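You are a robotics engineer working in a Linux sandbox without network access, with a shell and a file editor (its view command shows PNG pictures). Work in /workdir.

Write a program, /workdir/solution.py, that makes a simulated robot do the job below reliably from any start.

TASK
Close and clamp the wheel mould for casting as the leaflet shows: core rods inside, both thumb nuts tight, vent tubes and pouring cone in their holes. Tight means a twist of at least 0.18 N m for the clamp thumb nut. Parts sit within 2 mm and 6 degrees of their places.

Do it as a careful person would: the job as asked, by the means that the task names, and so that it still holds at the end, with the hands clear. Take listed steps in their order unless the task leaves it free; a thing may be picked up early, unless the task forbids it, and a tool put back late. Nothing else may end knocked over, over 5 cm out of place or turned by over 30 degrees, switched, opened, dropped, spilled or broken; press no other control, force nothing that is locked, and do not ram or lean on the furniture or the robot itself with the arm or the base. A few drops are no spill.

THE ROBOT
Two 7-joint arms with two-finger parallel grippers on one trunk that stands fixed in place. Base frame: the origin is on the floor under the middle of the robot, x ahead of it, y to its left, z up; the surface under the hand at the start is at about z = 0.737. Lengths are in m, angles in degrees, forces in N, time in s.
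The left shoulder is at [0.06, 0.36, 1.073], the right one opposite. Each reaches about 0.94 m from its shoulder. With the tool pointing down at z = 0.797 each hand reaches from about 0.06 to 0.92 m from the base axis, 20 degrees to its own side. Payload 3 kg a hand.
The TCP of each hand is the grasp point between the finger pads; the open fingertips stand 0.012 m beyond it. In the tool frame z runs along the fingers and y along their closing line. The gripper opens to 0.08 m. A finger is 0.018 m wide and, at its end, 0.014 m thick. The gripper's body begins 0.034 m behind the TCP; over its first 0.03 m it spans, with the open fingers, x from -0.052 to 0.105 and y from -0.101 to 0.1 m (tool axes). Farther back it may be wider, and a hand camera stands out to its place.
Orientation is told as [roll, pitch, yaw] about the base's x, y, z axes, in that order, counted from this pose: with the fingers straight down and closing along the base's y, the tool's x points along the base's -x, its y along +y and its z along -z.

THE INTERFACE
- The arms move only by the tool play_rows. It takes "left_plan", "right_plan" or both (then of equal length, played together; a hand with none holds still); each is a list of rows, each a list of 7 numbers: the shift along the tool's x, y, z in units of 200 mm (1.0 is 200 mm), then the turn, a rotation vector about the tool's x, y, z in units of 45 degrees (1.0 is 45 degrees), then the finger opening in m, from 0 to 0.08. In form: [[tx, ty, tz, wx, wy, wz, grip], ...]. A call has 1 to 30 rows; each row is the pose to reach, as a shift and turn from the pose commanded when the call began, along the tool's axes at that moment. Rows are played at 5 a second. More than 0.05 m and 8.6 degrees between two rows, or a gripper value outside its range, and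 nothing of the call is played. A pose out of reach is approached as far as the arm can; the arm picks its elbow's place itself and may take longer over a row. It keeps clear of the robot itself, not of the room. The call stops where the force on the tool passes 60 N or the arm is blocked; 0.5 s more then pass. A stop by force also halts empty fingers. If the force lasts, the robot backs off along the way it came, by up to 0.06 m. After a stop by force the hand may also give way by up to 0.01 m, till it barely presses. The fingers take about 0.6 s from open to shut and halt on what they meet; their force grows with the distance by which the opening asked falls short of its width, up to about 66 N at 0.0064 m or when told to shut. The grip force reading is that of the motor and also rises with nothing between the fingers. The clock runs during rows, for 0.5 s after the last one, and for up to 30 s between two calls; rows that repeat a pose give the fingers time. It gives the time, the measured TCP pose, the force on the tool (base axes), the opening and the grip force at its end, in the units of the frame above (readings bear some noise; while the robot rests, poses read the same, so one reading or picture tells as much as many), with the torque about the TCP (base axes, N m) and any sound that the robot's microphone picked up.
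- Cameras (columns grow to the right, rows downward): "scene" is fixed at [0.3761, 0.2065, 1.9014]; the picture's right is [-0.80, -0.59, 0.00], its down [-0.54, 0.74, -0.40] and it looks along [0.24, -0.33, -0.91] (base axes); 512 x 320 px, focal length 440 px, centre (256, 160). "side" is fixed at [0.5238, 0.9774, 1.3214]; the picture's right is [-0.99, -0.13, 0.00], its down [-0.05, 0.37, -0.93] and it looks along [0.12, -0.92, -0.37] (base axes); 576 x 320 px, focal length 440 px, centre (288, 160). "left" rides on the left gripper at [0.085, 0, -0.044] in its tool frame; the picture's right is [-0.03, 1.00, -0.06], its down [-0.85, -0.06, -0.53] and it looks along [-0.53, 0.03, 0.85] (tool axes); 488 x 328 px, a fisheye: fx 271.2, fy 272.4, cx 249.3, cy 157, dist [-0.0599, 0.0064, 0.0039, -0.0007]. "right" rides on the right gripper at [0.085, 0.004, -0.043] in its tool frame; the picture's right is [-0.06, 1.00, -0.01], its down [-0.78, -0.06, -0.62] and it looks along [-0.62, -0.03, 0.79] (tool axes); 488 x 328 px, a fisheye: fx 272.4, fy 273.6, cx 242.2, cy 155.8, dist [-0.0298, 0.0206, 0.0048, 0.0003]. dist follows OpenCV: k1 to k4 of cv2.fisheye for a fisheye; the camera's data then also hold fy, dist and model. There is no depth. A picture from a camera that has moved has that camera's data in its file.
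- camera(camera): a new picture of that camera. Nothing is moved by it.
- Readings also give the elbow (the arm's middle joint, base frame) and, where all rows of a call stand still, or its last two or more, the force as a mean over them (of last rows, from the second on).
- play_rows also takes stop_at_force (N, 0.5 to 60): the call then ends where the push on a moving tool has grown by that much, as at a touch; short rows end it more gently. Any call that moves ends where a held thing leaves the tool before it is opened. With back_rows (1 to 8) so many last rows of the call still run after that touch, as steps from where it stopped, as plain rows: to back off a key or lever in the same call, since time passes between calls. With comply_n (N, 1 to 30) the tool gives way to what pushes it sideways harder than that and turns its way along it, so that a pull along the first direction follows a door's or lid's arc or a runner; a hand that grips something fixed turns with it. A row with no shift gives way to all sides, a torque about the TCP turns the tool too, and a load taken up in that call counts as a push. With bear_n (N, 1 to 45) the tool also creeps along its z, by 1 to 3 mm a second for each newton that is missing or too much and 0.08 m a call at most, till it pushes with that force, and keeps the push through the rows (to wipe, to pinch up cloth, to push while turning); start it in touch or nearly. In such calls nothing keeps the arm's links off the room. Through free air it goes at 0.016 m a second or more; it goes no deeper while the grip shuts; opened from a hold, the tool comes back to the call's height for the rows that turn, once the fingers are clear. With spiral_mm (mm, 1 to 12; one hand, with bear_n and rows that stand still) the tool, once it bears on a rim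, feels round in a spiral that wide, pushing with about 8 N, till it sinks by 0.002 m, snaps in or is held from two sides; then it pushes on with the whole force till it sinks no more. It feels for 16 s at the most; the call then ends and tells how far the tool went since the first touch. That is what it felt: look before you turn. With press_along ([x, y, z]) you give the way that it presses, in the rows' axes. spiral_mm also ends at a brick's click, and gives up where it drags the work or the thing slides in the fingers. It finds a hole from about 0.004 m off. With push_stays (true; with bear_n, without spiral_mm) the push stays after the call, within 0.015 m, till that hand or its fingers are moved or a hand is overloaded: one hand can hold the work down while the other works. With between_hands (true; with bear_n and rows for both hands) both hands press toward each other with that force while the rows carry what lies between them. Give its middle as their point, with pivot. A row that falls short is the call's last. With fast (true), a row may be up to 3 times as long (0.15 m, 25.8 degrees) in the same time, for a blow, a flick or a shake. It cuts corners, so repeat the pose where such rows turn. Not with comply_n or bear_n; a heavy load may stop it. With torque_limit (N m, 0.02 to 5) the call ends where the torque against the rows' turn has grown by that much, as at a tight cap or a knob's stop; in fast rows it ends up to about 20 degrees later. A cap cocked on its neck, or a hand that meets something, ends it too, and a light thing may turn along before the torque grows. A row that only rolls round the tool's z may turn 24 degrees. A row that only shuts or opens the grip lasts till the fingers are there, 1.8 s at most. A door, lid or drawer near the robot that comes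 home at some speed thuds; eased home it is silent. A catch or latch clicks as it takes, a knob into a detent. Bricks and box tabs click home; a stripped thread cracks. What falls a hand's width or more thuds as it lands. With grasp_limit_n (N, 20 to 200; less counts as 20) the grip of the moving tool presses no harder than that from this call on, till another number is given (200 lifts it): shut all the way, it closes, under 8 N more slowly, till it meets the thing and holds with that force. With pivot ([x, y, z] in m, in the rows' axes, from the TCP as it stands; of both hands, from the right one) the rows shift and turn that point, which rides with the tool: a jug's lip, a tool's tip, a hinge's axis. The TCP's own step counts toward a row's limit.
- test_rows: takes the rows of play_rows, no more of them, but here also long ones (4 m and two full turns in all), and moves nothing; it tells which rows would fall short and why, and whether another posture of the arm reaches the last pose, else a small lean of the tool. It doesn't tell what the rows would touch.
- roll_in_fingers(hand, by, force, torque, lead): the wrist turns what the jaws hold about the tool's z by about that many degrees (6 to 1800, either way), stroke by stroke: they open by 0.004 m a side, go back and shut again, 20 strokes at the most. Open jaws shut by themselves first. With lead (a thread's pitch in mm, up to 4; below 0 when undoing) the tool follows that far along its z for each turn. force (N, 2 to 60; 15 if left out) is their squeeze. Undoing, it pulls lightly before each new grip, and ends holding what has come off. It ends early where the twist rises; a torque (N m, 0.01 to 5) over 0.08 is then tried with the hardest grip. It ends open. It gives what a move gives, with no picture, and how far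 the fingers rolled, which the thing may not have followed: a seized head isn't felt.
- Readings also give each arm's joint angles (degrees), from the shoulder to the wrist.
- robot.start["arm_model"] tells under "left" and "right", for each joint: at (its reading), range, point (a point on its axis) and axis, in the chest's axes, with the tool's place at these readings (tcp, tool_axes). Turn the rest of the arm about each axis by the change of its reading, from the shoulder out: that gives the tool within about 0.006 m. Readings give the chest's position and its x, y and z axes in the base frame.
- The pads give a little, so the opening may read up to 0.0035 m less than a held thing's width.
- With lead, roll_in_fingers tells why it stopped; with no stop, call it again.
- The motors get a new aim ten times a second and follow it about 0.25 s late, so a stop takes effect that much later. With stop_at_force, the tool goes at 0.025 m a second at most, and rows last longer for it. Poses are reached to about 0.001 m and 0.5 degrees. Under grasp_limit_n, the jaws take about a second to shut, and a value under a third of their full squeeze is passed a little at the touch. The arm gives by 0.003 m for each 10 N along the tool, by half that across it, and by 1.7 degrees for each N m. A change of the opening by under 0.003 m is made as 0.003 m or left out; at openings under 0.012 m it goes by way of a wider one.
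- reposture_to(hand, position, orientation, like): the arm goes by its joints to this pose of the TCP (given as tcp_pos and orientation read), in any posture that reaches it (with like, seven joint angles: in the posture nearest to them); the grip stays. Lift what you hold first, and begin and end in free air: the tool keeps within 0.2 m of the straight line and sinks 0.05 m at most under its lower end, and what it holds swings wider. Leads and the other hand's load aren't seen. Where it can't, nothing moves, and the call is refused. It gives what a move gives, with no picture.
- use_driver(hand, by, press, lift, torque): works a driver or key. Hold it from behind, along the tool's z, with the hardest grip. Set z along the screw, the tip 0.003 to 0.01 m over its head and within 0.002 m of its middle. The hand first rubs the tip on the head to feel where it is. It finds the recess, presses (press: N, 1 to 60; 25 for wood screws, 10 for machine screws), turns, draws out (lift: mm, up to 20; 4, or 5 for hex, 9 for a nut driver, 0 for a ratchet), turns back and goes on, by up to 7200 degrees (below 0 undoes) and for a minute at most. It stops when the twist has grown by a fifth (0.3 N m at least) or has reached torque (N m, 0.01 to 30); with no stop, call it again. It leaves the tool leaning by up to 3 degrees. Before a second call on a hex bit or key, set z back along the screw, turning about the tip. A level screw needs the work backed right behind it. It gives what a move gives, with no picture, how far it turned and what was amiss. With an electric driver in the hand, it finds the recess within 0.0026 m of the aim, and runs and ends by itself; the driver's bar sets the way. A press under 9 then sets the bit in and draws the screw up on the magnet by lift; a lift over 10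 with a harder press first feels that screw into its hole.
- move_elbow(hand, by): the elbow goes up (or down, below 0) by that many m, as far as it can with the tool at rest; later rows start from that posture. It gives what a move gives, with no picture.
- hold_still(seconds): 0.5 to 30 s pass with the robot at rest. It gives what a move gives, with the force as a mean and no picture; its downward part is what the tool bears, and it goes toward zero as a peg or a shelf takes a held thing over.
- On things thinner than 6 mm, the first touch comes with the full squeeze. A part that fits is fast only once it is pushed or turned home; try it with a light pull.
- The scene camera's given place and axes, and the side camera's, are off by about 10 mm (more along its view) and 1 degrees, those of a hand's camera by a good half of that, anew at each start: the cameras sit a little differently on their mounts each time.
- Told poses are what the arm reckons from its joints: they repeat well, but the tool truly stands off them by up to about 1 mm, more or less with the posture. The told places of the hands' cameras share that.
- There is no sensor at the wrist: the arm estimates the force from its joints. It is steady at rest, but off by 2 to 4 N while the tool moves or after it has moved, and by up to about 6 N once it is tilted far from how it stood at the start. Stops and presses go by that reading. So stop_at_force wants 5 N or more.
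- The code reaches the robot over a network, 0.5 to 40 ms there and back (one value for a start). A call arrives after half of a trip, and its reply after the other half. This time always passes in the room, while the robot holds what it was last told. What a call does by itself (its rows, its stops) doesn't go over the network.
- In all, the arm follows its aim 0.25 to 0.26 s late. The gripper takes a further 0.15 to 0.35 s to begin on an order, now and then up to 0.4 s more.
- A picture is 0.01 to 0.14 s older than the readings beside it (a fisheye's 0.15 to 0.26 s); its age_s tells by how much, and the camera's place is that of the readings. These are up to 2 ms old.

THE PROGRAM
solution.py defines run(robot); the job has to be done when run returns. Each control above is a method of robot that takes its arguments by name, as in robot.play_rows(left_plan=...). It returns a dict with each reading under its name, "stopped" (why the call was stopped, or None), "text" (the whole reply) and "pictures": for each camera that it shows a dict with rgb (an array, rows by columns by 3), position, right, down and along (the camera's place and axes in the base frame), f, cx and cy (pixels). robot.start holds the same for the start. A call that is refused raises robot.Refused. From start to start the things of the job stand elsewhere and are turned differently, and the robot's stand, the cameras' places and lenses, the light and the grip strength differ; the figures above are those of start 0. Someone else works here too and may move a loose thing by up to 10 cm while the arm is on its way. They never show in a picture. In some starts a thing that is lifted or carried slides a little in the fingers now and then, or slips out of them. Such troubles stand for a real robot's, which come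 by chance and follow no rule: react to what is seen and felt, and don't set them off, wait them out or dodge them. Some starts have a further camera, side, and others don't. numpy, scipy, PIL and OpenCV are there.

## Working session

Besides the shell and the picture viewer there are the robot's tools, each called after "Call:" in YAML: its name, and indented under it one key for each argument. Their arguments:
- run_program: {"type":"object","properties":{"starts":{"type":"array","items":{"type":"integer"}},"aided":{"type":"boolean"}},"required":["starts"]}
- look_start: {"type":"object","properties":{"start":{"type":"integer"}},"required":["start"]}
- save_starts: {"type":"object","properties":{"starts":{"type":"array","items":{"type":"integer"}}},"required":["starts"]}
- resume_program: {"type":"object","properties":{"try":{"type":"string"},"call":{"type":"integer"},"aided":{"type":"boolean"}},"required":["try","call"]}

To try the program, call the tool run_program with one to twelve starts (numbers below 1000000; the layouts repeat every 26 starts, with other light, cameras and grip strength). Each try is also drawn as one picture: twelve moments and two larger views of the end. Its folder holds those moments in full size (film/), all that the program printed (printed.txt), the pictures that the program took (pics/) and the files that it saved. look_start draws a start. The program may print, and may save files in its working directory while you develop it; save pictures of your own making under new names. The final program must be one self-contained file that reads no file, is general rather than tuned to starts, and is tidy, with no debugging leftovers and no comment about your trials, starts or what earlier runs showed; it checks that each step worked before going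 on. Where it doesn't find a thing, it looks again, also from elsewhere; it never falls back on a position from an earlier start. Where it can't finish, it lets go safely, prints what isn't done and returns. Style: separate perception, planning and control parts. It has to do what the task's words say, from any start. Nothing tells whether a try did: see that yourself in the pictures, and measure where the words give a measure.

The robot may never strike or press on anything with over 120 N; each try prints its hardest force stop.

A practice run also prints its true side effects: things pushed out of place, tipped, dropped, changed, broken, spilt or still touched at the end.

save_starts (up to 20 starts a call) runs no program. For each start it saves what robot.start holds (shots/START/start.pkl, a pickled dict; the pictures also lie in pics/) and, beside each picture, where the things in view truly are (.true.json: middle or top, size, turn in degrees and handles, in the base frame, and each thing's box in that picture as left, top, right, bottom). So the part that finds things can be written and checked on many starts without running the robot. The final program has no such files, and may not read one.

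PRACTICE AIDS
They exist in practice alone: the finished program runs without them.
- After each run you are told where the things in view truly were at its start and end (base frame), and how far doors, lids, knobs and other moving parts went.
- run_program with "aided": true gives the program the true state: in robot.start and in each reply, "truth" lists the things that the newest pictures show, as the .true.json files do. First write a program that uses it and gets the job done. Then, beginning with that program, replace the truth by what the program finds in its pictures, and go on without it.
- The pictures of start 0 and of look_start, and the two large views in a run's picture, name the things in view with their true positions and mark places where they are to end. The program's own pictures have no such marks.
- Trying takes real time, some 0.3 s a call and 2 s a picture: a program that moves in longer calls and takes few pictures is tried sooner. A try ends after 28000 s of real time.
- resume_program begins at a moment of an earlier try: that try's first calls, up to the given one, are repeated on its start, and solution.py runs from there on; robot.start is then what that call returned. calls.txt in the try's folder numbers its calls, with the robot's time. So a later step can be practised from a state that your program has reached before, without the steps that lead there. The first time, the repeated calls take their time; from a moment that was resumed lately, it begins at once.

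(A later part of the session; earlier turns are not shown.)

```bash
cd /workdir && cat src/10_shapes.py src/20_fit.py
```

```text
"""Close and clamp the wheel mould as its leaflet shows.

The order is: pink half, core rods, blue half, pressure plate, thumb nuts, vent tubes, pouring cone.
The file has five parts: shapes, perception, planning, control and the job.
Lengths are in metres and angles in degrees, except in the parts' shapes, which are in millimetres.
"""
import functools
import itertools
from collections import Counter, namedtuple

import cv2
import numpy as np
from numpy.linalg import inv as inverse
from scipy import ndimage
from scipy.spatial import KDTree
from scipy.spatial.transform import Rotation

# ======================================================================================================
# Shapes: frames, and what the parts look like
# ======================================================================================================

MM = 0.001
UP = np.array([0.0, 0.0, 1.0])
FINGERS_DOWN = np.diag([-1.0, 1.0, -1.0])


class Setback(Exception):
    """A step did not work out, but may be tried again."""


class Mishap(Setback):
    """A grip came to nothing."""


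def unit(vector):
    return np.asarray(vector, float) / np.maximum(np.linalg.norm(vector, axis=-1, keepdims=True), 1e-12)


def rotation(vector):
    return Rotation.from_rotvec(vector, degrees=True).as_matrix()


def rotation_vector(matrix):
    return Rotation.from_matrix(matrix).as_rotvec(degrees=True)


def frame(axes, origin):
    pose = np.eye(4)
    pose[:3, :3], pose[:3, 3] = axes, origin
    return pose


def upright(origin, yaw=0.0):
    return frame(rotation(yaw * UP), origin)


def transform(pose, points):
    return np.asarray(points) @ pose[:3, :3].T + pose[:3, 3]


def shifted(pose, shift):
    return frame(pose[:3, :3], pose[:3, 3] + shift)


def at_height(pose, z):
    return shifted(pose, (z - pose[2, 3]) * UP)


def turned(pose, vector, pivot):
    turn = rotation(vector)
    return frame(turn @ pose[:3, :3], pivot + turn @ (pose[:3, 3] - pivot))


def bearing(vector):
    return np.degrees(np.arctan2(vector[1], vector[0]))


def heading(yaw):
    return np.array([np.cos(np.radians(yaw)), np.sin(np.radians(yaw)), 0.0])


def wrapped(angle, period=360.0):
    return (angle + period / 2) % period - period / 2


def swing(start, end):
    """The smallest turn that takes one direction into another."""
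    axis = np.cross(start, end)
    return unit(axis) * np.degrees(np.arctan2(np.linalg.norm(axis), np.dot(start, end)))


def tilt_of(pose):
    return np.linalg.norm(swing(UP, pose[:3, 2]))


# How the colour changes from outside an outline to inside it. A crease may go either way.
CREASE = np.zeros(3)
DARK, PALE, GREY = unit([-1, -1, -1]), unit([1, 0, 0]), unit([1, -0.4, -0.3])
PINK, BLUE, RED = unit([1, -1, 0]), unit([-0.3, -0.7, 1]), unit([0.5, -1, 0])
BLACK, BRASS, WOOD = unit([0, -1, -1]), unit([0.3, 0, -1]), unit([1, 0, -1])


def edge_table(point, tangent, inward, tint):
    """Edge samples, one a row: place, direction, way into the surface, colour change."""
    return np.hstack(np.broadcast_arrays(point, tangent, inward, tint))


def straight_edge(start, end, inward, tint, step):
    count = max(2, int(np.linalg.norm(end - start) / step))
    share = np.linspace(0, 1, count + 2)[1:-1, None]
    return edge_table(start + share * (end - start), unit(end - start), inward, tint)


def spokes(radius, step):
    angle = np.linspace(0, 2 * np.pi, max(12, int(2 * np.pi * radius / step)), endpoint=False)
    return np.column_stack([np.cos(angle), np.sin(angle), np.zeros_like(angle)])


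def slab_passage(start, run, low, high):
    """Where rays enter and leave the space between two planes."""
    run = np.where(np.abs(run) < 1e-9, 1e-9, run)
    first, second = (low - start) / run, (high - start) / run
    return np.minimum(first, second), np.maximum(first, second)


class Block:
    """A box. Of a shiny one only the top's outline counts, as its sides mirror the mat."""

    def __init__(self, low, high, tint=None, shiny=False):
        self.low, self.high = np.array(low, float), np.array(high, float)
        self.tint, self.shiny = tint, shiny

    def edges(self, eye, step):
        if self.tint is None:
            return
        middle, half = (self.low + self.high) / 2, (self.high - self.low) / 2
        normals = [sign * np.eye(3)[axis] for axis in (2, 1, 0) for sign in (1, -1)]
        faces = [(normal, normal @ (eye - middle - normal * half) > 0) for normal in normals]
        for (first, first_seen), (second, second_seen) in itertools.combinations(faces, 2):
            if first @ second or not (first_seen or second_seen) or (self.shiny and first[2] < 1):
                continue
            centre, run = middle + (first + second) * half, (1 - np.abs(first + second)) * half
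            tint = CREASE if first_seen and second_seen and not self.shiny else self.tint
            yield straight_edge(centre - run, centre + run, -second if first_seen else -first, tint, step)

    def blocks(self, eye, points, grow):
        enter, leave = slab_passage(eye, points - eye, self.low - grow, self.high + grow)
        return np.minimum(leave.min(1), 1) > np.maximum(enter.max(1), 0)

    def distance(self, points):
        beyond = np.maximum(self.low - points, points - self.high)
        return np.linalg.norm(np.maximum(beyond, 0), axis=1) + np.minimum(beyond.max(1), 0)

    def skin(self, step):
        ticks = [np.linspace(low, high, int((high - low) / step) + 2) for low, high in zip(self.low, self.high)]
        points = np.stack(np.meshgrid(*ticks), -1).reshape(-1, 3)
        return points[self.distance(points) > -1e-6]


class Post:
    """A cylinder along z."""

    def __init__(self, x, y, bottom, top, radius, tint=None):
        self.foot, self.head = np.array([x, y, bottom], float), np.array([x, y, top], float)
        self.radius, self.tint = radius, tint

    def edges(self, eye, step):
        if self.tint is None:
            return
        away = (eye - self.foot)[:2]
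        if np.linalg.norm(away) > self.radius:
            for sign in (1, -1):
                out = heading(bearing(away) + sign * np.degrees(np.arccos(self.radius / np.linalg.norm(away))))
                yield straight_edge(self.foot + self.radius * out, self.head + self.radius * out, -out,
                                    self.tint, step)
        out = spokes(self.radius, step)
        for centre, normal in ((self.head, UP), (self.foot, -UP)):
            rim = centre + self.radius * out
            wall_seen = ((eye - rim) * out).sum(1) > 0
            if normal @ (eye - centre) > 0:
                yield edge_table(rim, np.cross(UP, out), -out, np.where(wall_seen[:, None], CREASE, self.tint))
            else:
                yield edge_table(rim, np.cross(UP, out), -normal, self.tint)[wall_seen]

    def blocks(self, eye, points, grow):
        run, away = points - eye, (eye - self.foot)[:2]
        enter, leave = slab_passage(eye[2], run[:, 2], self.foot[2] - grow, self.head[2] + grow)
        square, mixed = (run[:, :2] ** 2).sum(1) + 1e-9, run[:, :2] @ away
        root = np.sqrt(np.maximum(mixed ** 2 - square * (away @ away - (self.radius + grow) ** 2), 0))
        enter, leave = np.maximum(enter, (-mixed - root) / square), np.minimum(leave, (root - mixed) / square)
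        return np.minimum(leave, 1) > np.maximum(enter, 0)

    def skin(self, step):
        levels = np.linspace(self.foot, self.head, int((self.head - self.foot)[2] / step) + 2)
        return np.vstack([(levels[:, None] + self.radius * spokes(self.radius, step)).reshape(-1, 3), self.head])


class Hole:
    """The rim of a round hole in a level face."""

    def __init__(self, x, y, z, radius):
        self.centre, self.radius = np.array([x, y, z], float), radius

    def edges(self, eye, step):
        if eye[2] > self.centre[2]:
            out = spokes(self.radius, 0.7 * step)
            yield edge_table(self.centre + self.radius * out, np.cross(UP, out), -out, DARK)


class Funnel:
    """The two slanted outlines of a cone that widens upward from its apex."""

    def __init__(self, apex, slope, bottom, top):
        self.apex, self.slope, self.rises = apex * UP, slope, np.array([bottom, top]) - apex

    def edges(self, eye, step):
        away = eye - self.apex
        cosine = self.slope * away[2] / (np.linalg.norm(away[:2]) + 1e-9)
        for sign in BOTH if abs(cosine) < 1 else ():
            out = heading(bearing(away) + sign * np.degrees(np.arccos(cosine)))
            yield straight_edge(*(self.apex + rise * (UP + self.slope * out) for rise in self.rises), -out, PALE, step)


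class Wall:
    """The outer (facing 1) or inner (facing -1) wall of the bed's dark fence."""

    def __init__(self, half_length, half_width, bottom, top, facing):
        self.half, self.bottom, self.top, self.facing = np.array([half_length, half_width, 0]), bottom, top, facing

    def edges(self, eye, step):
        for side in map(heading, (0, 90, 180, 270)):
            centre, run, normal = side * self.half, np.cross(UP, side) * self.half, side * self.facing
            z, inward = (self.bottom, UP) if normal @ (eye - centre) > 0 else (self.top, -normal)
            yield straight_edge(centre - run + z * UP, centre + run + z * UP, inward, DARK, step)


def slab(half_length, half_width, height, tint, shiny=False):
    return Block((-half_length, -half_width, 0), (half_length, half_width, height), tint, shiny)


class Shape:
    """A kind of part at full size, with its origin in the middle of its foot and x along its length."""

    def __init__(self, name, solids, marks=()):
        self.name, self.solids, self.marks = name, list(solids), list(marks)
        self.round = isinstance(self.solids[0], Post)
        self.skin = np.vstack([solid.skin(4.0) for solid in self.solids])
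        self.half_length, self.half_width, self.height = self.skin.max(0)
        self.slender = bool(self.half_length < 5)

    def edges(self, eye, step):
        return np.vstack([table for item in self.solids + self.marks for table in item.edges(eye, step)])


BOTH = (1, -1)
BED_FLOOR, FENCE_TOP, STUD_TOP, RACK_FLOOR = 10.5, 15.3, 61.0, 2.0
HALF_HEIGHT, HUB_HEIGHT, CORE_FLOOR, VENT_FLOOR, PLATE_HEIGHT, STEM_RADIUS = 18.0, 12.4, 2.8, 8.3, 8.0, 3.95
STUD, CORE, VENT = np.array([66.0, 0, 0]), np.array([24.0, 0, 0]), np.array([27.0, 11.0, 0])

BED = Shape("clamp bed",
            [slab(84, 41.2, BED_FLOOR, PALE, shiny=True)]
            + [Block((x - 3.2, -34, 0), (x + 3.2, 34, FENCE_TOP)) for x in (53.7, -53.7)]
            + [Block((-57, y - 3.2, 0), (57, y + 3.2, FENCE_TOP)) for y in (30.7, -30.7)]
            + [Post(*(sign * STUD[:2]), BED_FLOOR, STUD_TOP, 2.95) for sign in BOTH],
            [Wall(56.95, 33.95, BED_FLOOR, FENCE_TOP, 1), Wall(50.5, 27.5, BED_FLOOR, FENCE_TOP, -1)])
PINK_HALF = Shape("pink mould half",
                  [slab(50, 27, HALF_HEIGHT, PINK)],
                  [Hole(*(sign * CORE[:2]), z, radius) for sign in BOTH
                   for z, radius in ((HALF_HEIGHT, 15.75), (HUB_HEIGHT, 3.25))])
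BLUE_HALF = Shape("blue mould half",
                  [slab(50, 27, HALF_HEIGHT, BLUE)],
                  [Hole(0, 0, HALF_HEIGHT, 4.25)] + [Hole(*(sign * VENT[:2]), HALF_HEIGHT, 2.75) for sign in BOTH])
PLATE = Shape("pressure plate",
              [slab(78, 24, PLATE_HEIGHT, PALE, shiny=True)],
              [Hole(0, 0, PLATE_HEIGHT, 5.25)]
              + [Hole(*(sign * place[:2]), PLATE_HEIGHT, radius) for sign in BOTH
                 for place, radius in ((VENT, 3.65), (STUD, 3.2))])
NUT = Shape("thumb nut", [Post(0, 0, 0, 14, 12.9, BLACK)], [Hole(0, 0, 14, 3.1)])
ROD = Shape("core rod", [Post(0, 0, 0, 30, 2.92, BRASS)])
TUBE = Shape("vent tube", [Post(0, 0, 0, 55, 2.42, RED)], [Hole(0, 0, 55, 1.5)])
CONE = Shape("pouring cone",
             [Post(0, 0, 36, 46, 17, PALE), Post(0, 0, 0, 20, STEM_RADIUS, GREY)]
             + [Post(0, 0, z, 36, 4 + (z - 19) * 13 / 17) for z in (20, 23, 26, 29, 32, 34)],
             [Hole(0, 0, 46, 15.5), Funnel(13.8, 13 / 17, 20, 36)])
RACK = Shape("wooden rack", [slab(87, 15, 12, WOOD)])
STAND = Shape("wooden stand", [slab(20, 20, 16, WOOD)], [Hole(0, 0, 16, 4.6)])
RUBBER, INSERTS, FIXTURES = (PINK_HALF, BLUE_HALF), (ROD, TUBE, CONE), (RACK, STAND)


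# ======================================================================================================
# Perception: cameras, fitting shapes to pictures, and finding the parts
# ======================================================================================================

class Part:
    """One thing in the room: its shape, its pose, the metres to a millimetre of its shape, and any squash."""

    def __init__(self, shape, pose, size, squash=1.0):
        self.shape, self.pose, self.size, self.squash = shape, pose, size, squash
        self.held = False

    @property
    def origin(self):
        return self.pose[:3, 3]

    @property
    def middle(self):
        return self.to_base(self.shape.height / 2 * UP)

    @property
    def stands(self):
        return tilt_of(self.pose) < 1

    def to_base(self, points):
        return transform(self.pose, np.asarray(points) * [1, self.squash, 1] * self.size)

    def to_own(self, points):
        return transform(inverse(self.pose), points) / [1, self.squash, 1] / self.size

    def skin(self):
        return self.to_base(self.shape.skin)

    def at(self, pose):
        return Part(self.shape, pose, self.size, self.squash)

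    def encloses(self, other):
        """Whether a good share of another part lies in this one's place."""
        shape, points = self.shape, self.to_own(other.skin())
        height = BED_FLOOR if shape is BED else shape.height
        half = np.array([shape.half_length, shape.half_width, height / 2])
        return (np.abs(points - height / 2 * UP) < half + (0.5 if shape.round else -1)).all(1).mean() > 0.12

    def hides(self, eye, points, grow):
        eye, points = self.to_own(eye), self.to_own(points)
        return np.any([solid.blocks(eye, points, grow) for solid in self.shape.solids], axis=0)


def finger_blocks(gap):
    """The two fingers in the tool's frame, in millimetres."""
    sections = ((9.0, 0.0, 14.0, -7.0, 12.0), (9.5, 7.0, 22.0, -18.0, -7.0), (11.0, 11.0, 26.5, -45.0, -18.0))
    blocks = []
    for sign, (half_width, inner, outer, back, front) in itertools.product(BOTH, sections):
        near, far = sorted((sign * (gap / MM / 2 + inner), sign * (gap / MM / 2 + outer)))
        blocks.append(Block((-half_width, near, back), (half_width, far, front)))
    return blocks


def told_pose(picture):
    axes = np.column_stack([picture["right"], picture["down"], picture["along"]])
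    return frame(Rotation.from_matrix(axes).as_matrix(), picture["position"])


class Mount:
    """How a camera sits on what carries it. The pose starts as the told one and is corrected by calibration."""

    def __init__(self, pose):
        self.pose = pose


class View:
    """A picture, with the pose of the tool that carried the camera. A fixed camera has no fingers."""

    def __init__(self, picture, mount, tool, gap=None):
        self.image = picture["rgb"].astype(np.float32)
        self.mount, self.tool = mount, tool
        self.fingers = [] if gap is None else finger_blocks(gap)
        self.focal = np.array([picture["f"], picture.get("fy", picture["f"])])
        self.centre = np.array([picture["cx"], picture["cy"]])
        self.distortion = picture.get("dist")

    @property
    def camera(self):
        return self.tool @ self.mount.pose

    @property
    def eye(self):
        return self.camera[:3, 3]

    def project(self, points):
        local = transform(inverse(self.camera), points)
        if self.distortion is None:
            gain = 1 / np.maximum(local[..., 2], 1e-6)
        else:
            radius = np.hypot(local[..., 0], local[..., 1]) + 1e-12
            angle = np.minimum(np.arctan2(radius, local[..., 2]), 1.6)
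            gain = angle * np.polyval([*self.distortion[::-1], 1.0], angle ** 2) / radius
        return local[..., :2] * gain[..., None] * self.focal + self.centre

    def shows(self, points):
        """Which points lie inside the picture and not behind the fingers."""
        pixels = self.project(points)
        inside = (pixels > 4).all(1) & (pixels < np.array(self.image.shape[1::-1]) - 5).all(1)
        inside &= np.linalg.norm((pixels - self.centre) / self.focal, axis=1) < 0.95
        to_tool = inverse(self.tool)
        eye, local = transform(to_tool, self.eye) / MM, transform(to_tool, points) / MM
        for block in self.fingers:
            inside[inside] = ~block.blocks(eye, local[inside], 1.2)
        return inside


def sample(image, pixels, method=cv2.INTER_LINEAR):
    pixels = pixels.astype(np.float32)
    return cv2.remap(image, pixels[..., 0], pixels[..., 1], method, borderMode=cv2.BORDER_REPLICATE)


class Outline:
    """The edges of a part that a view should show, and where the picture has them."""

    FAINT, CLEAR = 4.0, 16.0

    def __init__(self, part, view, others):
        self.view = view
        pixel = np.linalg.norm(part.middle - view.eye) / view.focal[0] / part.size
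        self.slack = max(1.0, 0.35 / pixel)
        table = part.shape.edges(part.to_own(view.eye), pixel * (1.5 if part.shape.round else 3))
        points = part.to_base(table[:, :3])
        seen = view.shows(points) & ~part.hides(view.eye, points, -0.3)
        for other in others:
            if other is not part:
                seen &= ~other.hides(view.eye, points + 2 * MM * unit(view.eye - points), 0.8)
        table, self.points = table[seen], points[seen]
        self.pixels, self.tint = view.project(self.points), table[:, 9:]
        self.tinted = self.tint.any(1)
        slope = np.stack([view.project(self.points + 1e-6 * step) - self.pixels for step in np.eye(3)], 2) / 1e-6
        along, inward = (np.einsum("nij,nj->ni", slope, table[:, i:i + 3] @ part.pose[:3, :3].T) for i in (3, 6))
        across = unit(along)[:, ::-1] * [-1, 1]
        self.normal = across * np.where((across * inward).sum(1) < 0, -1, 1)[:, None]
        self.gradient = np.einsum("ni,nij->nj", self.normal, slope)

    def __len__(self):
        return int(self.tinted.sum())

    def best_shift(self, span):
        """The shift in the picture that lays most of the outline on edges of the right colour change."""
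        smooth = cv2.GaussianBlur(self.view.image, (0, 0), 1.3)
        shifts = np.array(list(itertools.product(np.arange(-span, span + 1, 1.5), repeat=2)))
        some = np.flatnonzero(self.tinted)[::len(self) // 200 + 1]
        pixels, rise = self.pixels[some, None] + shifts, 0
        for axis in (0, 1):
            change = sample(cv2.Sobel(smooth, cv2.CV_32F, 1 - axis, axis, scale=1 / 8), pixels)
            rise = rise + np.einsum("nsc,nc->ns", change, self.tint[some]) * self.normal[some, axis, None]
        score = np.tanh(np.maximum(rise, 0) / 5).sum(0) * (1 - 0.1 * (shifts ** 2).sum(1) / span ** 2)
        return shifts[score.argmax()]

    def trace(self, reach, shift=(0.0, 0.0)):
        """For each sample: how many pixels inward its edge lies, and how clear that edge is (0 to 1)."""
        steps = np.arange(-reach - 1.5, reach + 1.6, 0.5)
        line = (self.pixels + shift)[:, None] + steps[:, None] * self.normal[:, None]
        sideways = (self.normal[:, ::-1] * [-1, 1])[:, None]
        profile = np.mean([sample(self.view.image, line + k * sideways, cv2.INTER_CUBIC) for k in (-1, 0, 1)], 0)
        change, places = profile[:, 3:] - profile[:, :-3], steps[3:] - 0.75
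        size = np.linalg.norm(change, axis=2)
        fitting = np.where(self.tinted[:, None], 2 * np.einsum("nsc,nc->ns", change, self.tint), size * (reach < 3))
        strength = np.clip(fitting, 0, size)
        peak = (size[:, 1:-1] >= size[:, 2:]) & (size[:, 1:-1] > size[:, :-2])
        merit = peak * np.tanh(strength[:, 1:-1] / 30) * np.exp(-0.7 * (places[1:-1] / reach) ** 2)
        rows, best = np.arange(len(size)), merit.argmax(1) + 1
        before, top, after = (size[rows, best + k] for k in (-1, 0, 1))
        found = places[best] + np.clip(0.25 * (before - after) / np.minimum(before - 2 * top + after, -1e-6), -1, 1)
        # The bright side of an edge spreads a little into the dark one.
        contrast = change[rows, best].sum(1) / (np.abs(profile[rows, best] + profile[rows, best + 3]).sum(1) + 3)
        clarity = np.clip((strength[rows, best] - self.FAINT) / (self.CLEAR - self.FAINT), 0, 1)
        return found + 0.33 * contrast, clarity * (merit.max(1) > 0)

    def equations(self, reach, span):
        """Offsets in pixels and their robust weights."""
        reach, shift = reach * self.slack, self.best_shift(span) if span else np.zeros(2)
        offset, clarity = self.trace(reach, shift)
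        return offset + self.normal @ shift, clarity / (1 + (4 * offset / reach) ** 2) / (0.3 * reach) ** 2

    def motion_columns(self, pose):
        """How the samples move in the picture when the part shifts along and turns about a frame's axes."""
        lever = np.cross(self.points - pose[:3, 3], self.gradient)
        return np.hstack([self.gradient @ pose[:3, :3], np.radians(lever) @ pose[:3, :3]])

    def hits(self):
        offset, clarity = self.trace(2 * self.slack)
        return ((np.abs(offset) < self.slack) & (clarity > 0.15))[self.tinted]


def outlines(parts, views, others):
    every = (Outline(part, view, others) for part, view in itertools.product(parts, views))
    return [outline for outline in every if len(outline) >= 6]


def support(parts, views, others):
    """The share of the parts' outlines that the pictures bear out."""
    hits = np.concatenate([np.zeros(4)] + [outline.hits() for outline in outlines(parts, views, others)])
    return float(hits.mean())


def twist(step):
    return frame(rotation(step[3:]), step[:3])


FIXED = 0.003


def spread(across, up, tilt, yaw):
    """How far a part may be from where it is thought to be, in millimetres and degrees."""
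    return np.array([across * MM, across * MM, up * MM, tilt, tilt, yaw])


def doubt_of(part, doubt):
    """The spread of a loose part. One that stands keeps its level and stays upright."""
    if part.stands and not part.held:
        return spread(doubt, 0.2 + 0.1 * doubt, 0.05, FIXED if part.shape.round else doubt)
    return spread(doubt, doubt, 1.5 * doubt, 1.5 * doubt)


def fit(parts, views, others, doubt, span=0, reaches=(5, 3, 2, 2), about=None):
    """Move parts, as one body, onto their edges in the views, and tell how well they then fit.

    The doubt is told along and about the axes of the frame `about`. With a span, the outlines are first
    slid by up to that many pixels.
    """
    about = upright(parts[0].middle) if about is None else about
    starts, total = [inverse(about) @ part.pose for part in parts], np.zeros(6)
    for index, reach in enumerate(reaches):
        matrix, pull = np.diag(doubt ** -2.0), -total / doubt ** 2
        for outline in outlines(parts, views, others):
            offset, weight = outline.equations(reach, 0 if index else span)
            columns = outline.motion_columns(about)
            matrix, pull = matrix + columns.T @ (columns * weight[:, None]), pull + columns.T @ (weight * offset)
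        total += np.linalg.solve(matrix, pull)
        for part, start in zip(parts, starts):
            part.pose = about @ twist(total) @ start
    return support(parts, views, others)


def evidence(parts, views, others):
    """How many samples of the parts' outlines the pictures bear out, less half of those that they do not."""
    return sum(1.5 * hits.sum() - 0.5 * len(hits) for hits in map(Outline.hits, outlines(parts, views, others)))


def is_there(part, views, others):
    """Whether the views show a part where it is thought to be."""
    seen, others = part.at(part.pose), [other for other in others if other is not part]
    share = fit([seen], views, others, spread(0.5, 3, 0.3, FIXED if part.shape.round else 0.5), 8)
    off, askew = seen.origin - part.origin, np.linalg.norm(rotation_vector((inverse(part.pose) @ seen.pose)[:3, :3]))
    note('  result', round(share, 2), off / MM, round(askew, 1), err(seen))
    level = abs(off[2]) < (5 if part.shape.round else 2.5) * MM
    return share > 0.48 and np.linalg.norm(off[:2]) < 2 * MM and level and askew < 4


def fit_held(part, view, others):
    """Where a held part lies, which may have slid down or tipped between the fingers.

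    One view cannot tell how far off a round part is, so it counts as either slid or shifted, not both.
    """
    shape, pads = part.shape, frame(part.pose[:3, :3], transform(view.tool, 0.007 * UP))

    def guess(slide, tip, doubt):
        moved = part.at(shifted(turned(part.pose, tip * pads[:3, 1], pads[:3, 3]), -slide * MM * UP))
        fit([moved], [view], others, np.array(doubt) * spread(1, 1, 1, 1), 0, (5, 4, 3, 2, 2, 2), pads)
        return moved

    sliding = (FIXED, 1, 1, FIXED, FIXED, FIXED) if shape.round else (0.5, 1, 1.5, 0.3, 1, 1)
    guesses = [guess(slide, tip, sliding) for slide in range(-4, 12, 2) for tip in ((0,) if shape.round else (0, 3, -3))]
    best = max(guesses, key=lambda moved: evidence([moved], [view], others))
    if shape.round and abs(best.origin[2] - part.origin[2]) < 2.2 * MM:
        return guess(0, 0, (FIXED if shape.slender else 1, 1, FIXED, 0.05, 1 if shape is CONE else FIXED, FIXED))
    return best


def calibrate(bed, views, span, reaches, size_doubt):
    """Correct a hand camera's mount, with the bed's pose and the parts' size, from views of the bed.

    Each view may be shifted a little by itself, as the tool stands slightly off its told pose.
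    """
    mount = views[0].mount
    doubt = np.hstack([spread(10, 12, 0.02, 5), spread(6, 8, 0.7, 0.7), size_doubt, [0.3 * MM] * 3 * len(views)])
    total = np.zeros(len(doubt))
    for index, reach in enumerate(reaches):
        matrix, pull = np.diag(doubt ** -2.0), -total / doubt ** 2
        for number, view in enumerate(views):
            own = slice(13 + 3 * number, 16 + 3 * number)
            for outline in outlines([bed.at(shifted(bed.pose, total[own]))], [view], []):
                offset, weight = outline.equations(reach, span if index == 0 and view is views[-1] else 0)
                columns = np.zeros((len(offset), len(doubt)))
                columns[:, :6] = outline.motion_columns(bed.pose)
                columns[:, 6:12] = -outline.motion_columns(view.camera)
                columns[:, 12] = ((outline.points - bed.origin) * outline.gradient).sum(1)
                columns[:, own] = outline.gradient
                matrix, pull = matrix + columns.T @ (columns * weight[:, None]), pull + columns.T @ (weight * offset)
        step = np.linalg.solve(matrix, pull)
        total += step
        bed.pose, mount.pose = bed.pose @ twist(step[:6]), mount.pose @ twist(step[6:12])
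        bed.size *= 1 + step[12]
    return support([bed], views, [])
```

```bash
cd /workdir && cat src/30_find.py src/35_scene.py
```

```text
def grid(pose, half_x, half_y, pitch):
    """Points in rows and columns on a level rectangle."""
    x, y = np.meshgrid(*(pitch * np.arange(-(half // pitch), half // pitch + 1) for half in (half_x, half_y)))
    return transform(pose, np.stack([x, y, 0 * x], -1))


def is_teal(image):
    red, green, blue = np.moveaxis(np.log(cv2.blur(image, (3, 3)) + 8), 2, 0)
    return (green - red > 0.12) & (np.abs(blue - green) < 0.3)


Mat = namedtuple("Mat", "pose half_depth half_length")


def find_mat(views, around):
    """The teal mat, looked for on the level of the pose `around`. Its x points away from the robot."""
    points = grid(around, 0.45, 0.7, 0.004)
    votes = np.zeros(points.shape[:2])
    for view in views:
        shown = view.shows(points.reshape(-1, 3)).reshape(votes.shape)
        votes += shown * (sample(is_teal(view.image).astype(np.float32), view.project(points)) - 0.4)
    teal = cv2.morphologyEx((votes > 0).astype(np.uint8), cv2.MORPH_OPEN, np.ones((3, 3)))
    count, labels, stats, _ = cv2.connectedComponentsWithStats(cv2.dilate(teal, np.ones((3, 3))))
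    if count < 2 or stats[1:, cv2.CC_STAT_AREA].max() < 3000:
        return None
    patch = points[(labels == 1 + stats[1:, cv2.CC_STAT_AREA].argmax()) & (teal > 0)]
    middle, sides, angle = cv2.minAreaRect(patch[:, :2].astype(np.float32))
    yaw = wrapped(angle + 90 * (sides[0] > sides[1]), 180)
    return Mat(upright((*middle, around[2, 3]), yaw), min(sides) / 2, max(sides) / 2)


# The mix of the logarithms of red, green and blue by which each kind of part stands out by about 1.
HUES = {BED: (3, -3, 0), BLUE_HALF: (0, -3, 3), PINK_HALF: (1.2, -2, 0.8), RACK: (0.8, 1, -1.8), STAND: (0.8, 1, -1.8),
        PLATE: (2.5, -1.5, 0), NUT: (1.5, -3, 0), CONE: (2, -0.5, 0), TUBE: (1.7, -2.4, 0.7), ROD: (-0.9, 4.1, -3.2)}
BORNE_OUT = 0.45


def hue_of(view, shape):
    return np.log(cv2.GaussianBlur(view.image, (0, 0), 0.8) + 8) @ np.float32(HUES[shape])


def sight_ranges(view, things):
    """For each pixel, how far the view reaches before it meets a finger or one of the things."""
    ranges = np.full(view.image.shape[:2], 0.55, np.float32)
    clouds = [transform(view.tool, block.skin(1.0) * MM) for block in view.fingers] + [part.skin() for part in things]
    points = np.vstack(clouds)
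    columns, rows = np.clip(view.project(points).round().astype(int), 0, np.array(ranges.shape[::-1]) - 1).T
    np.minimum.at(ranges, (rows, columns), np.linalg.norm(points - view.eye, axis=1))
    return np.pad(cv2.dilate(cv2.erode(ranges, np.ones((9, 9))), np.ones((7, 7)))[4:-4, 4:-4], 4)


def fit_freely(part, views, others):
    """Fit a part that may be tilted, and tell its support. One that turns out nearly upright is taken to stand."""
    share = fit([part], views, others, spread(4, 4, 12, 10), 0, (7, 5, 4, 3, 2, 2))
    if part.pose[2, 2] < 0 and part.shape is not CONE:
        part.pose = turned(part.pose, 180 * part.pose[:3, 0], part.middle)
    if tilt_of(part.pose) > (7 if part.shape.round else 1.8):
        return share
    part.pose = turned(part.pose, swing(part.pose[:3, 2], UP), part.middle)
    return fit([part], views, others, spread(2, 2, FIXED, FIXED if part.shape.round else 2), 0, (3, 2))


class Cells:
    """Points in rows and columns, and where each of some views has them."""

    def __init__(self, points, views):
        self.points, rows = points, points.reshape(len(points), -1, 3)
        self.sights = [(view, view.project(rows).astype(np.float32), np.linalg.norm(rows - view.eye, axis=2).astype(np.float16))
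                       for view in views]

    def mean(self, measure, known):
        """The mean of a measure over the views in which no known thing hides a point."""
        total, count = 0, 0
        for view, pixels, distance in self.sights:
            ranges = sight_ranges(view, known)
            values = measure(view, pixels, ranges)
            seen = (distance < sample(ranges, pixels, cv2.INTER_NEAREST)) & np.isfinite(values)
            total, count = total + np.where(seen, values, 0), count + seen
        return total / np.maximum(count + 0.5, min(len(self.sights), 3))


class Finder:
    """Finds parts on and round the mat in some views. What it finds is added to the known things."""

    BORDER = 0.11

    def __init__(self, views, mat, size, known):
        self.views, self.mat, self.size, self.known = views, mat, size, list(known)

    def plane(self, height, pitch):
        mat = self.mat
        return grid(shifted(mat.pose, height * UP), mat.half_depth + self.BORDER, mat.half_length + self.BORDER, pitch)

    def space(self):
        pitch = 2.5 * MM
        return Cells(self.plane(0, pitch)[:, :, None] + np.arange(-0.008, 0.1, pitch)[:, None] * UP, self.views)

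    def level_guesses(self, shape, height):
        """Upright parts, so high over the mat, whose top's rim lies on edges that the views agree on."""
        def slopes(view, pixels, _):
            slope = np.array(np.gradient(cv2.GaussianBlur(sample(hue_of(view, shape), pixels), (0, 0), 1))[::-1])
            return slope / (np.hypot(*slope) + 0.08)

        pitch, edges = 1.5 * MM, shape.edges(1e4 * UP, 1.0)
        edges = edges[edges[:, 2] == edges[0, 2]]
        uphill = edges[:, 6:9] * np.sign((edges[:, 9:] @ HUES[shape]).round(3))[:, None]
        rim = (edges[:, :3] - uphill * (shape is CONE)) * self.size
        cells = Cells(self.plane(height + rim[0, 2], pitch), self.views)
        field, scores = cells.mean(slopes, self.known).astype(np.float32), []
        turns = [rotation(yaw * UP) for yaw in range(0, 1 if shape.round else 180, 3)]
        middle = int(np.linalg.norm(rim[:, :2], axis=1).max() / pitch) + 2
        for turn in turns:
            columns, rows, _ = (turn @ rim.T / pitch + middle).round().astype(int)
            kernel = np.zeros((2 * middle + 1, 2 * middle + 1, 3), np.float32)
            np.add.at(kernel, (rows, columns), uphill @ turn.T)
            scores.append(sum(cv2.filter2D(field[axis], -1, kernel[..., axis]) for axis in (0, 1)))
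        best, choice = np.max(scores, axis=0), np.argmax(scores, axis=0)
        for _ in range(3):
            cell = np.unravel_index(best.argmax(), best.shape)
            best[np.linalg.norm(cells.points - cells.points[cell], axis=2) < shape.half_width * self.size] = -np.inf
            pose = frame(self.mat.pose[:3, :3] @ turns[choice[cell]], cells.points[cell] - rim[0, 2] * UP)
            yield Part(shape, pose, self.size)

    def standing(self, shape):
        """Parts that stand on the mat, with their support."""
        for part in self.level_guesses(shape, 0.0):
            yield fit([part], self.views, self.known, spread(3, 1, FIXED, FIXED if shape.round else 3)), part

    def raised(self, shape):
        """Parts that lie about level on something, or beside the mat, with their support."""
        for height in np.arange(-0.007, 0.066, 0.007):
            for part in self.level_guesses(shape, height):
                yield fit_freely(part, self.views, self.known), part

    def likeness(self, shape, view, pixels, ranges):
        """How much pixels stand out as a part's would, from 0 to 1. Grey parts are told only against the mat."""
        hue, teal = hue_of(view, shape), is_teal(view.image).astype(np.float32) + 1e-4
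        if shape.slender:
            hue = cv2.morphologyEx(hue, cv2.MORPH_TOPHAT, np.ones((13, 13)))
        else:
            hue -= cv2.blur(hue * teal, (201, 201)) / cv2.blur(teal, (201, 201))
        if shape in (PLATE, CONE):
            mat = view.project(grid(self.mat.pose, self.mat.half_depth, self.mat.half_length, 0.004).reshape(-1, 3))
            on_mat = cv2.fillConvexPoly(np.zeros_like(ranges), cv2.convexHull(mat.astype(np.int32)), 1)
            hue[cv2.erode(ranges * on_mat, np.ones((5, 5))) < ranges.max()] = np.nan
        return sample(np.clip(1.5 * hue - 0.45, 0, 1), pixels)

    def filling(self, shape):
        """How well the views agree on each cell of the space being of a part's colour."""
        return self.space.mean(functools.partial(self.likeness, shape), self.known).reshape(self.space.points.shape[:3])

    def on_end(self, shape):
        """Slender parts that stand upright in columns of their colour, with their support."""
        points = self.space.points
        heights = points[0, 0, :, 2] - self.mat.pose[2, 3]
        columns = self.filling(shape)[..., (heights > 0) & (heights < shape.height * self.size)].mean(2)
        for _ in range(6):
            foot = points[np.unravel_index(columns.argmax(), columns.shape)][0]
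            columns[np.linalg.norm(points[:, :, 0] - foot, axis=2) < 6 * MM] = 0
            part = Part(shape, at_height(upright(foot), self.mat.pose[2, 3]), self.size)
            yield fit([part], self.views, self.known, spread(2, 1, FIXED, FIXED)), part

    def clumps(self, shape):
        """The groups of cells that the views agree on being of a part's colour, with how well they agree."""
        filling = self.filling(shape)
        peaks = ndimage.uniform_filter(filling, 2 if shape.slender else 7)
        for _ in range(4):
            peak = np.unravel_index(peaks.argmax(), peaks.shape)
            if peaks[peak] < 0.25:
                return
            labels, _ = ndimage.label(np.maximum(filling, peaks) > (0.6 if shape.slender else 0.85) * peaks[peak])
            clump = labels == labels[peak]
            yield peaks[peak], self.space.points[clump]
            near = ndimage.maximum_filter(clump, 5)
            peaks[near], filling[near] = 0, 0

    def best_fit(self, shape, poses):
        """Of the parts fitted from some poses, the one with the most evidence, and its support."""
        parts = [Part(shape, pose, self.size) for pose in poses]
        tries = [(fit_freely(part, self.views, self.known), part) for part in parts]
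        return max(tries, key=lambda pair: evidence([pair[1]], self.views, self.known))

    def anyhow(self, shape):
        """Parts in any pose, laid along clumps of their colour, with their support."""
        length = shape.height * self.size
        for agreement, clump in self.clumps(shape):
            middle, (thin, _, long) = clump.mean(0), np.linalg.eigh(np.cov(clump.T, bias=True))[1].T
            if shape.slender:
                along = (clump - middle) @ long
                poses = [frame(rotation(swing(UP, long)), middle + foot * long)
                         for foot in (along.min() + MM, along.max() - MM - length, -length / 2)]
            elif shape.round:
                turns = [(0, 0, 0), (180, 0, 0)] + [75 * heading(yaw) for yaw in range(0, 360, 30)]
                foot = middle - (0.75 if shape is CONE else 0.5) * length * UP
                poses = [turned(upright(foot), turn, middle) for turn in turns]
            else:
                up = thin * np.sign(thin[2])
                poses = [frame(np.column_stack([long, np.cross(up, long), up]), middle - length / 2 * up)]
            share, part = self.best_fit(shape, poses)
            if share > 0.25 and not shape.slender:
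                nudges = [np.zeros(3), *(4 * MM * part.pose[:3, :3].T), *(-4 * MM * part.pose[:3, :3].T)]
                share, part = self.best_fit(shape, [shifted(part.pose, nudge) for nudge in nudges])
            yield share * min(1, 0.4 + agreement), part

    def find(self, shape, count):
        """Up to so many parts of a shape: those that fit best and lie neither in one another nor in other things."""
        if shape.slender:
            ways, least, sure = [self.on_end, self.anyhow], 0.48, 0.68
        elif shape is CONE:
            ways, least, sure = [self.standing, self.anyhow], 0.45, 0.68
        else:
            ways, least, sure = [self.standing] + [self.anyhow, self.raised] * (shape not in FIXTURES), 0.57, 0.78
        seen, found = [], []
        solid = [thing for thing in self.known if thing.shape is shape or not shape.round]
        for pair in (pair for way in ways for pair in way(shape)):
            note('  guess', shape.name, pair[0], err(pair[1]))
            seen, found = sorted([*seen, pair], key=lambda each: -each[0]), []
            for share, part in seen:
                if share > least and not any(other.encloses(part) for other in solid + [each[1] for each in found]):
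                    found.append((share, part))
            if len(found) >= count and found[count - 1][0] > sure:
                break
        parts = [self.grounded(part) for _, part in found[:count]]
        self.known += parts
        return parts

    def find_all(self, wanted):
        """As many parts of each shape as are wanted and can be found. The large ones come first: they hide others."""
        order = (BLUE_HALF, PINK_HALF, RACK, STAND, PLATE, NUT, CONE, TUBE, ROD)
        return [part for shape in order if wanted[shape] for part in self.find(shape, wanted[shape])]

    def grounded(self, part):
        """A slender part's height is seen poorly, so one that stands in the rack or near the mat is put there."""
        if not part.shape.slender or tilt_of(part.pose) > 12:
            return part
        sunk = part.at(at_height(upright(part.middle), self.mat.pose[2, 3] + RACK_FLOOR * self.size))
        racked = any(thing.shape is RACK and thing.encloses(sunk) for thing in self.known)
        sunk.pose = sunk.pose if racked else at_height(sunk.pose, self.mat.pose[2, 3])
        if abs(part.origin[2] - sunk.origin[2]) > (15 if racked else 6) * MM:
            return part
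        fit([sunk], self.views, self.known, spread(2, FIXED, FIXED, FIXED))
        return sunk


def find_bed(view, mat):
    """The empty bed in one view from above, or None. Its height follows from how large it looks."""
    levels = [mat._replace(pose=shifted(mat.pose, height * UP)) for height in np.linspace(-0.027, 0.027, 7)]
    share, bed = max((pair for level in levels for pair in Finder([view], level, 0.96 * MM, []).standing(BED)),
                     key=lambda pair: pair[0])
    note('bed', share, bed.origin / MM)
    return bed if share > BORNE_OUT else None


def find_mould(mould, views, mat):
    """Bring the bed and what is on it to where the views show them. Tells whether they were found."""
    def moved_to(bed):
        move = min((bed @ upright((0, 0, 0), yaw) @ inverse(mould[0].pose) for yaw in (0, 180)),
                   key=lambda pose: -pose[0, 0])
        parts = [part.at(move @ part.pose) for part in mould]
        return fit(parts, views, parts, spread(5, 0.1, FIXED, 4), 10, (8, 5, 3, 2, 2)), parts

    share, parts = moved_to(mould[0].pose)
    if share < BORNE_OUT:
        beds = [bed for _, bed in Finder(views, mat, mould[0].size, []).standing(BED)]
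        share, parts = max((moved_to(at_height(bed.pose, mat.pose[2, 3])) for bed in beds), key=lambda pair: pair[0])
    if share > BORNE_OUT:
        for part, seen in zip(mould, parts):
            part.pose = seen.pose
    return share > BORNE_OUT


# What a hand has to keep clear of: points on things, the level under them, and the least room to leave.
Surroundings = namedtuple("Surroundings", "points floor leeway")


class Scene:
    """What is known of the work place. The mould is the bed with all that has been put on it."""

    def __init__(self, mat):
        self.mat = mat
        self.mould, self.loose, self.fixtures = [], [], []
        self.mishaps = 0

    @property
    def bed(self):
        return self.mould[0]

    @property
    def floor(self):
        return self.mat.pose[2, 3]

    def fitted(self, shape):
        return [part for part in self.mould if part.shape is shape]

    def seat(self, step):
        host = self.fitted(step.host)[0]
        return host.pose @ upright(np.multiply(step.seat, host.size))

    def things(self, *but):
        return [thing for thing in self.mould + self.loose + self.fixtures if thing not in but]

    def top(self):
        return max((thing.skin()[:, 2].max() for thing in self.things()), default=self.floor + 0.12)

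    def update(self, views, wanted):
        """Find the mat, the mould, the fixtures and the wanted loose parts anew. Tells the shapes that are missing."""
        self.mat = find_mat(views, self.mat.pose) or self.mat
        if not find_mould(self.mould, views, self.mat):
            return [BED]
        wanted = Counter([*wanted, *FIXTURES])
        found = Finder(views, self.mat, self.bed.size, self.mould).find_all(wanted)
        self.fixtures = [part for part in found if part.shape in FIXTURES]
        self.loose = [part for part in found if part.shape not in FIXTURES]
        note('survey', len(found), wanted.total(), *[(p.shape.name[-4:], err(p)) for p in self.loose])
        return list(wanted - Counter(part.shape for part in found))

    def around(self, *parts):
        """All but some parts, and the leaflet, which stands along the mat's far edge and leans back.

        Each grip that came to nothing asks for more room next time.
        """
        foot = self.mat.pose @ frame(rotation([0, -60, 0]), (self.mat.half_depth + 0.012, 0, 0))
        leaflet = grid(foot @ upright((0.15, 0, 0)), 0.15, 0.24, 0.0099).reshape(-1, 3)
        floor = min([self.floor] + [part.skin()[:, 2].min() for part in parts])
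        return Surroundings(np.vstack([thing.skin() for thing in self.things(*parts)] + [leaflet]), floor,
                            (0.5 + 0.7 * self.mishaps) * MM)
```

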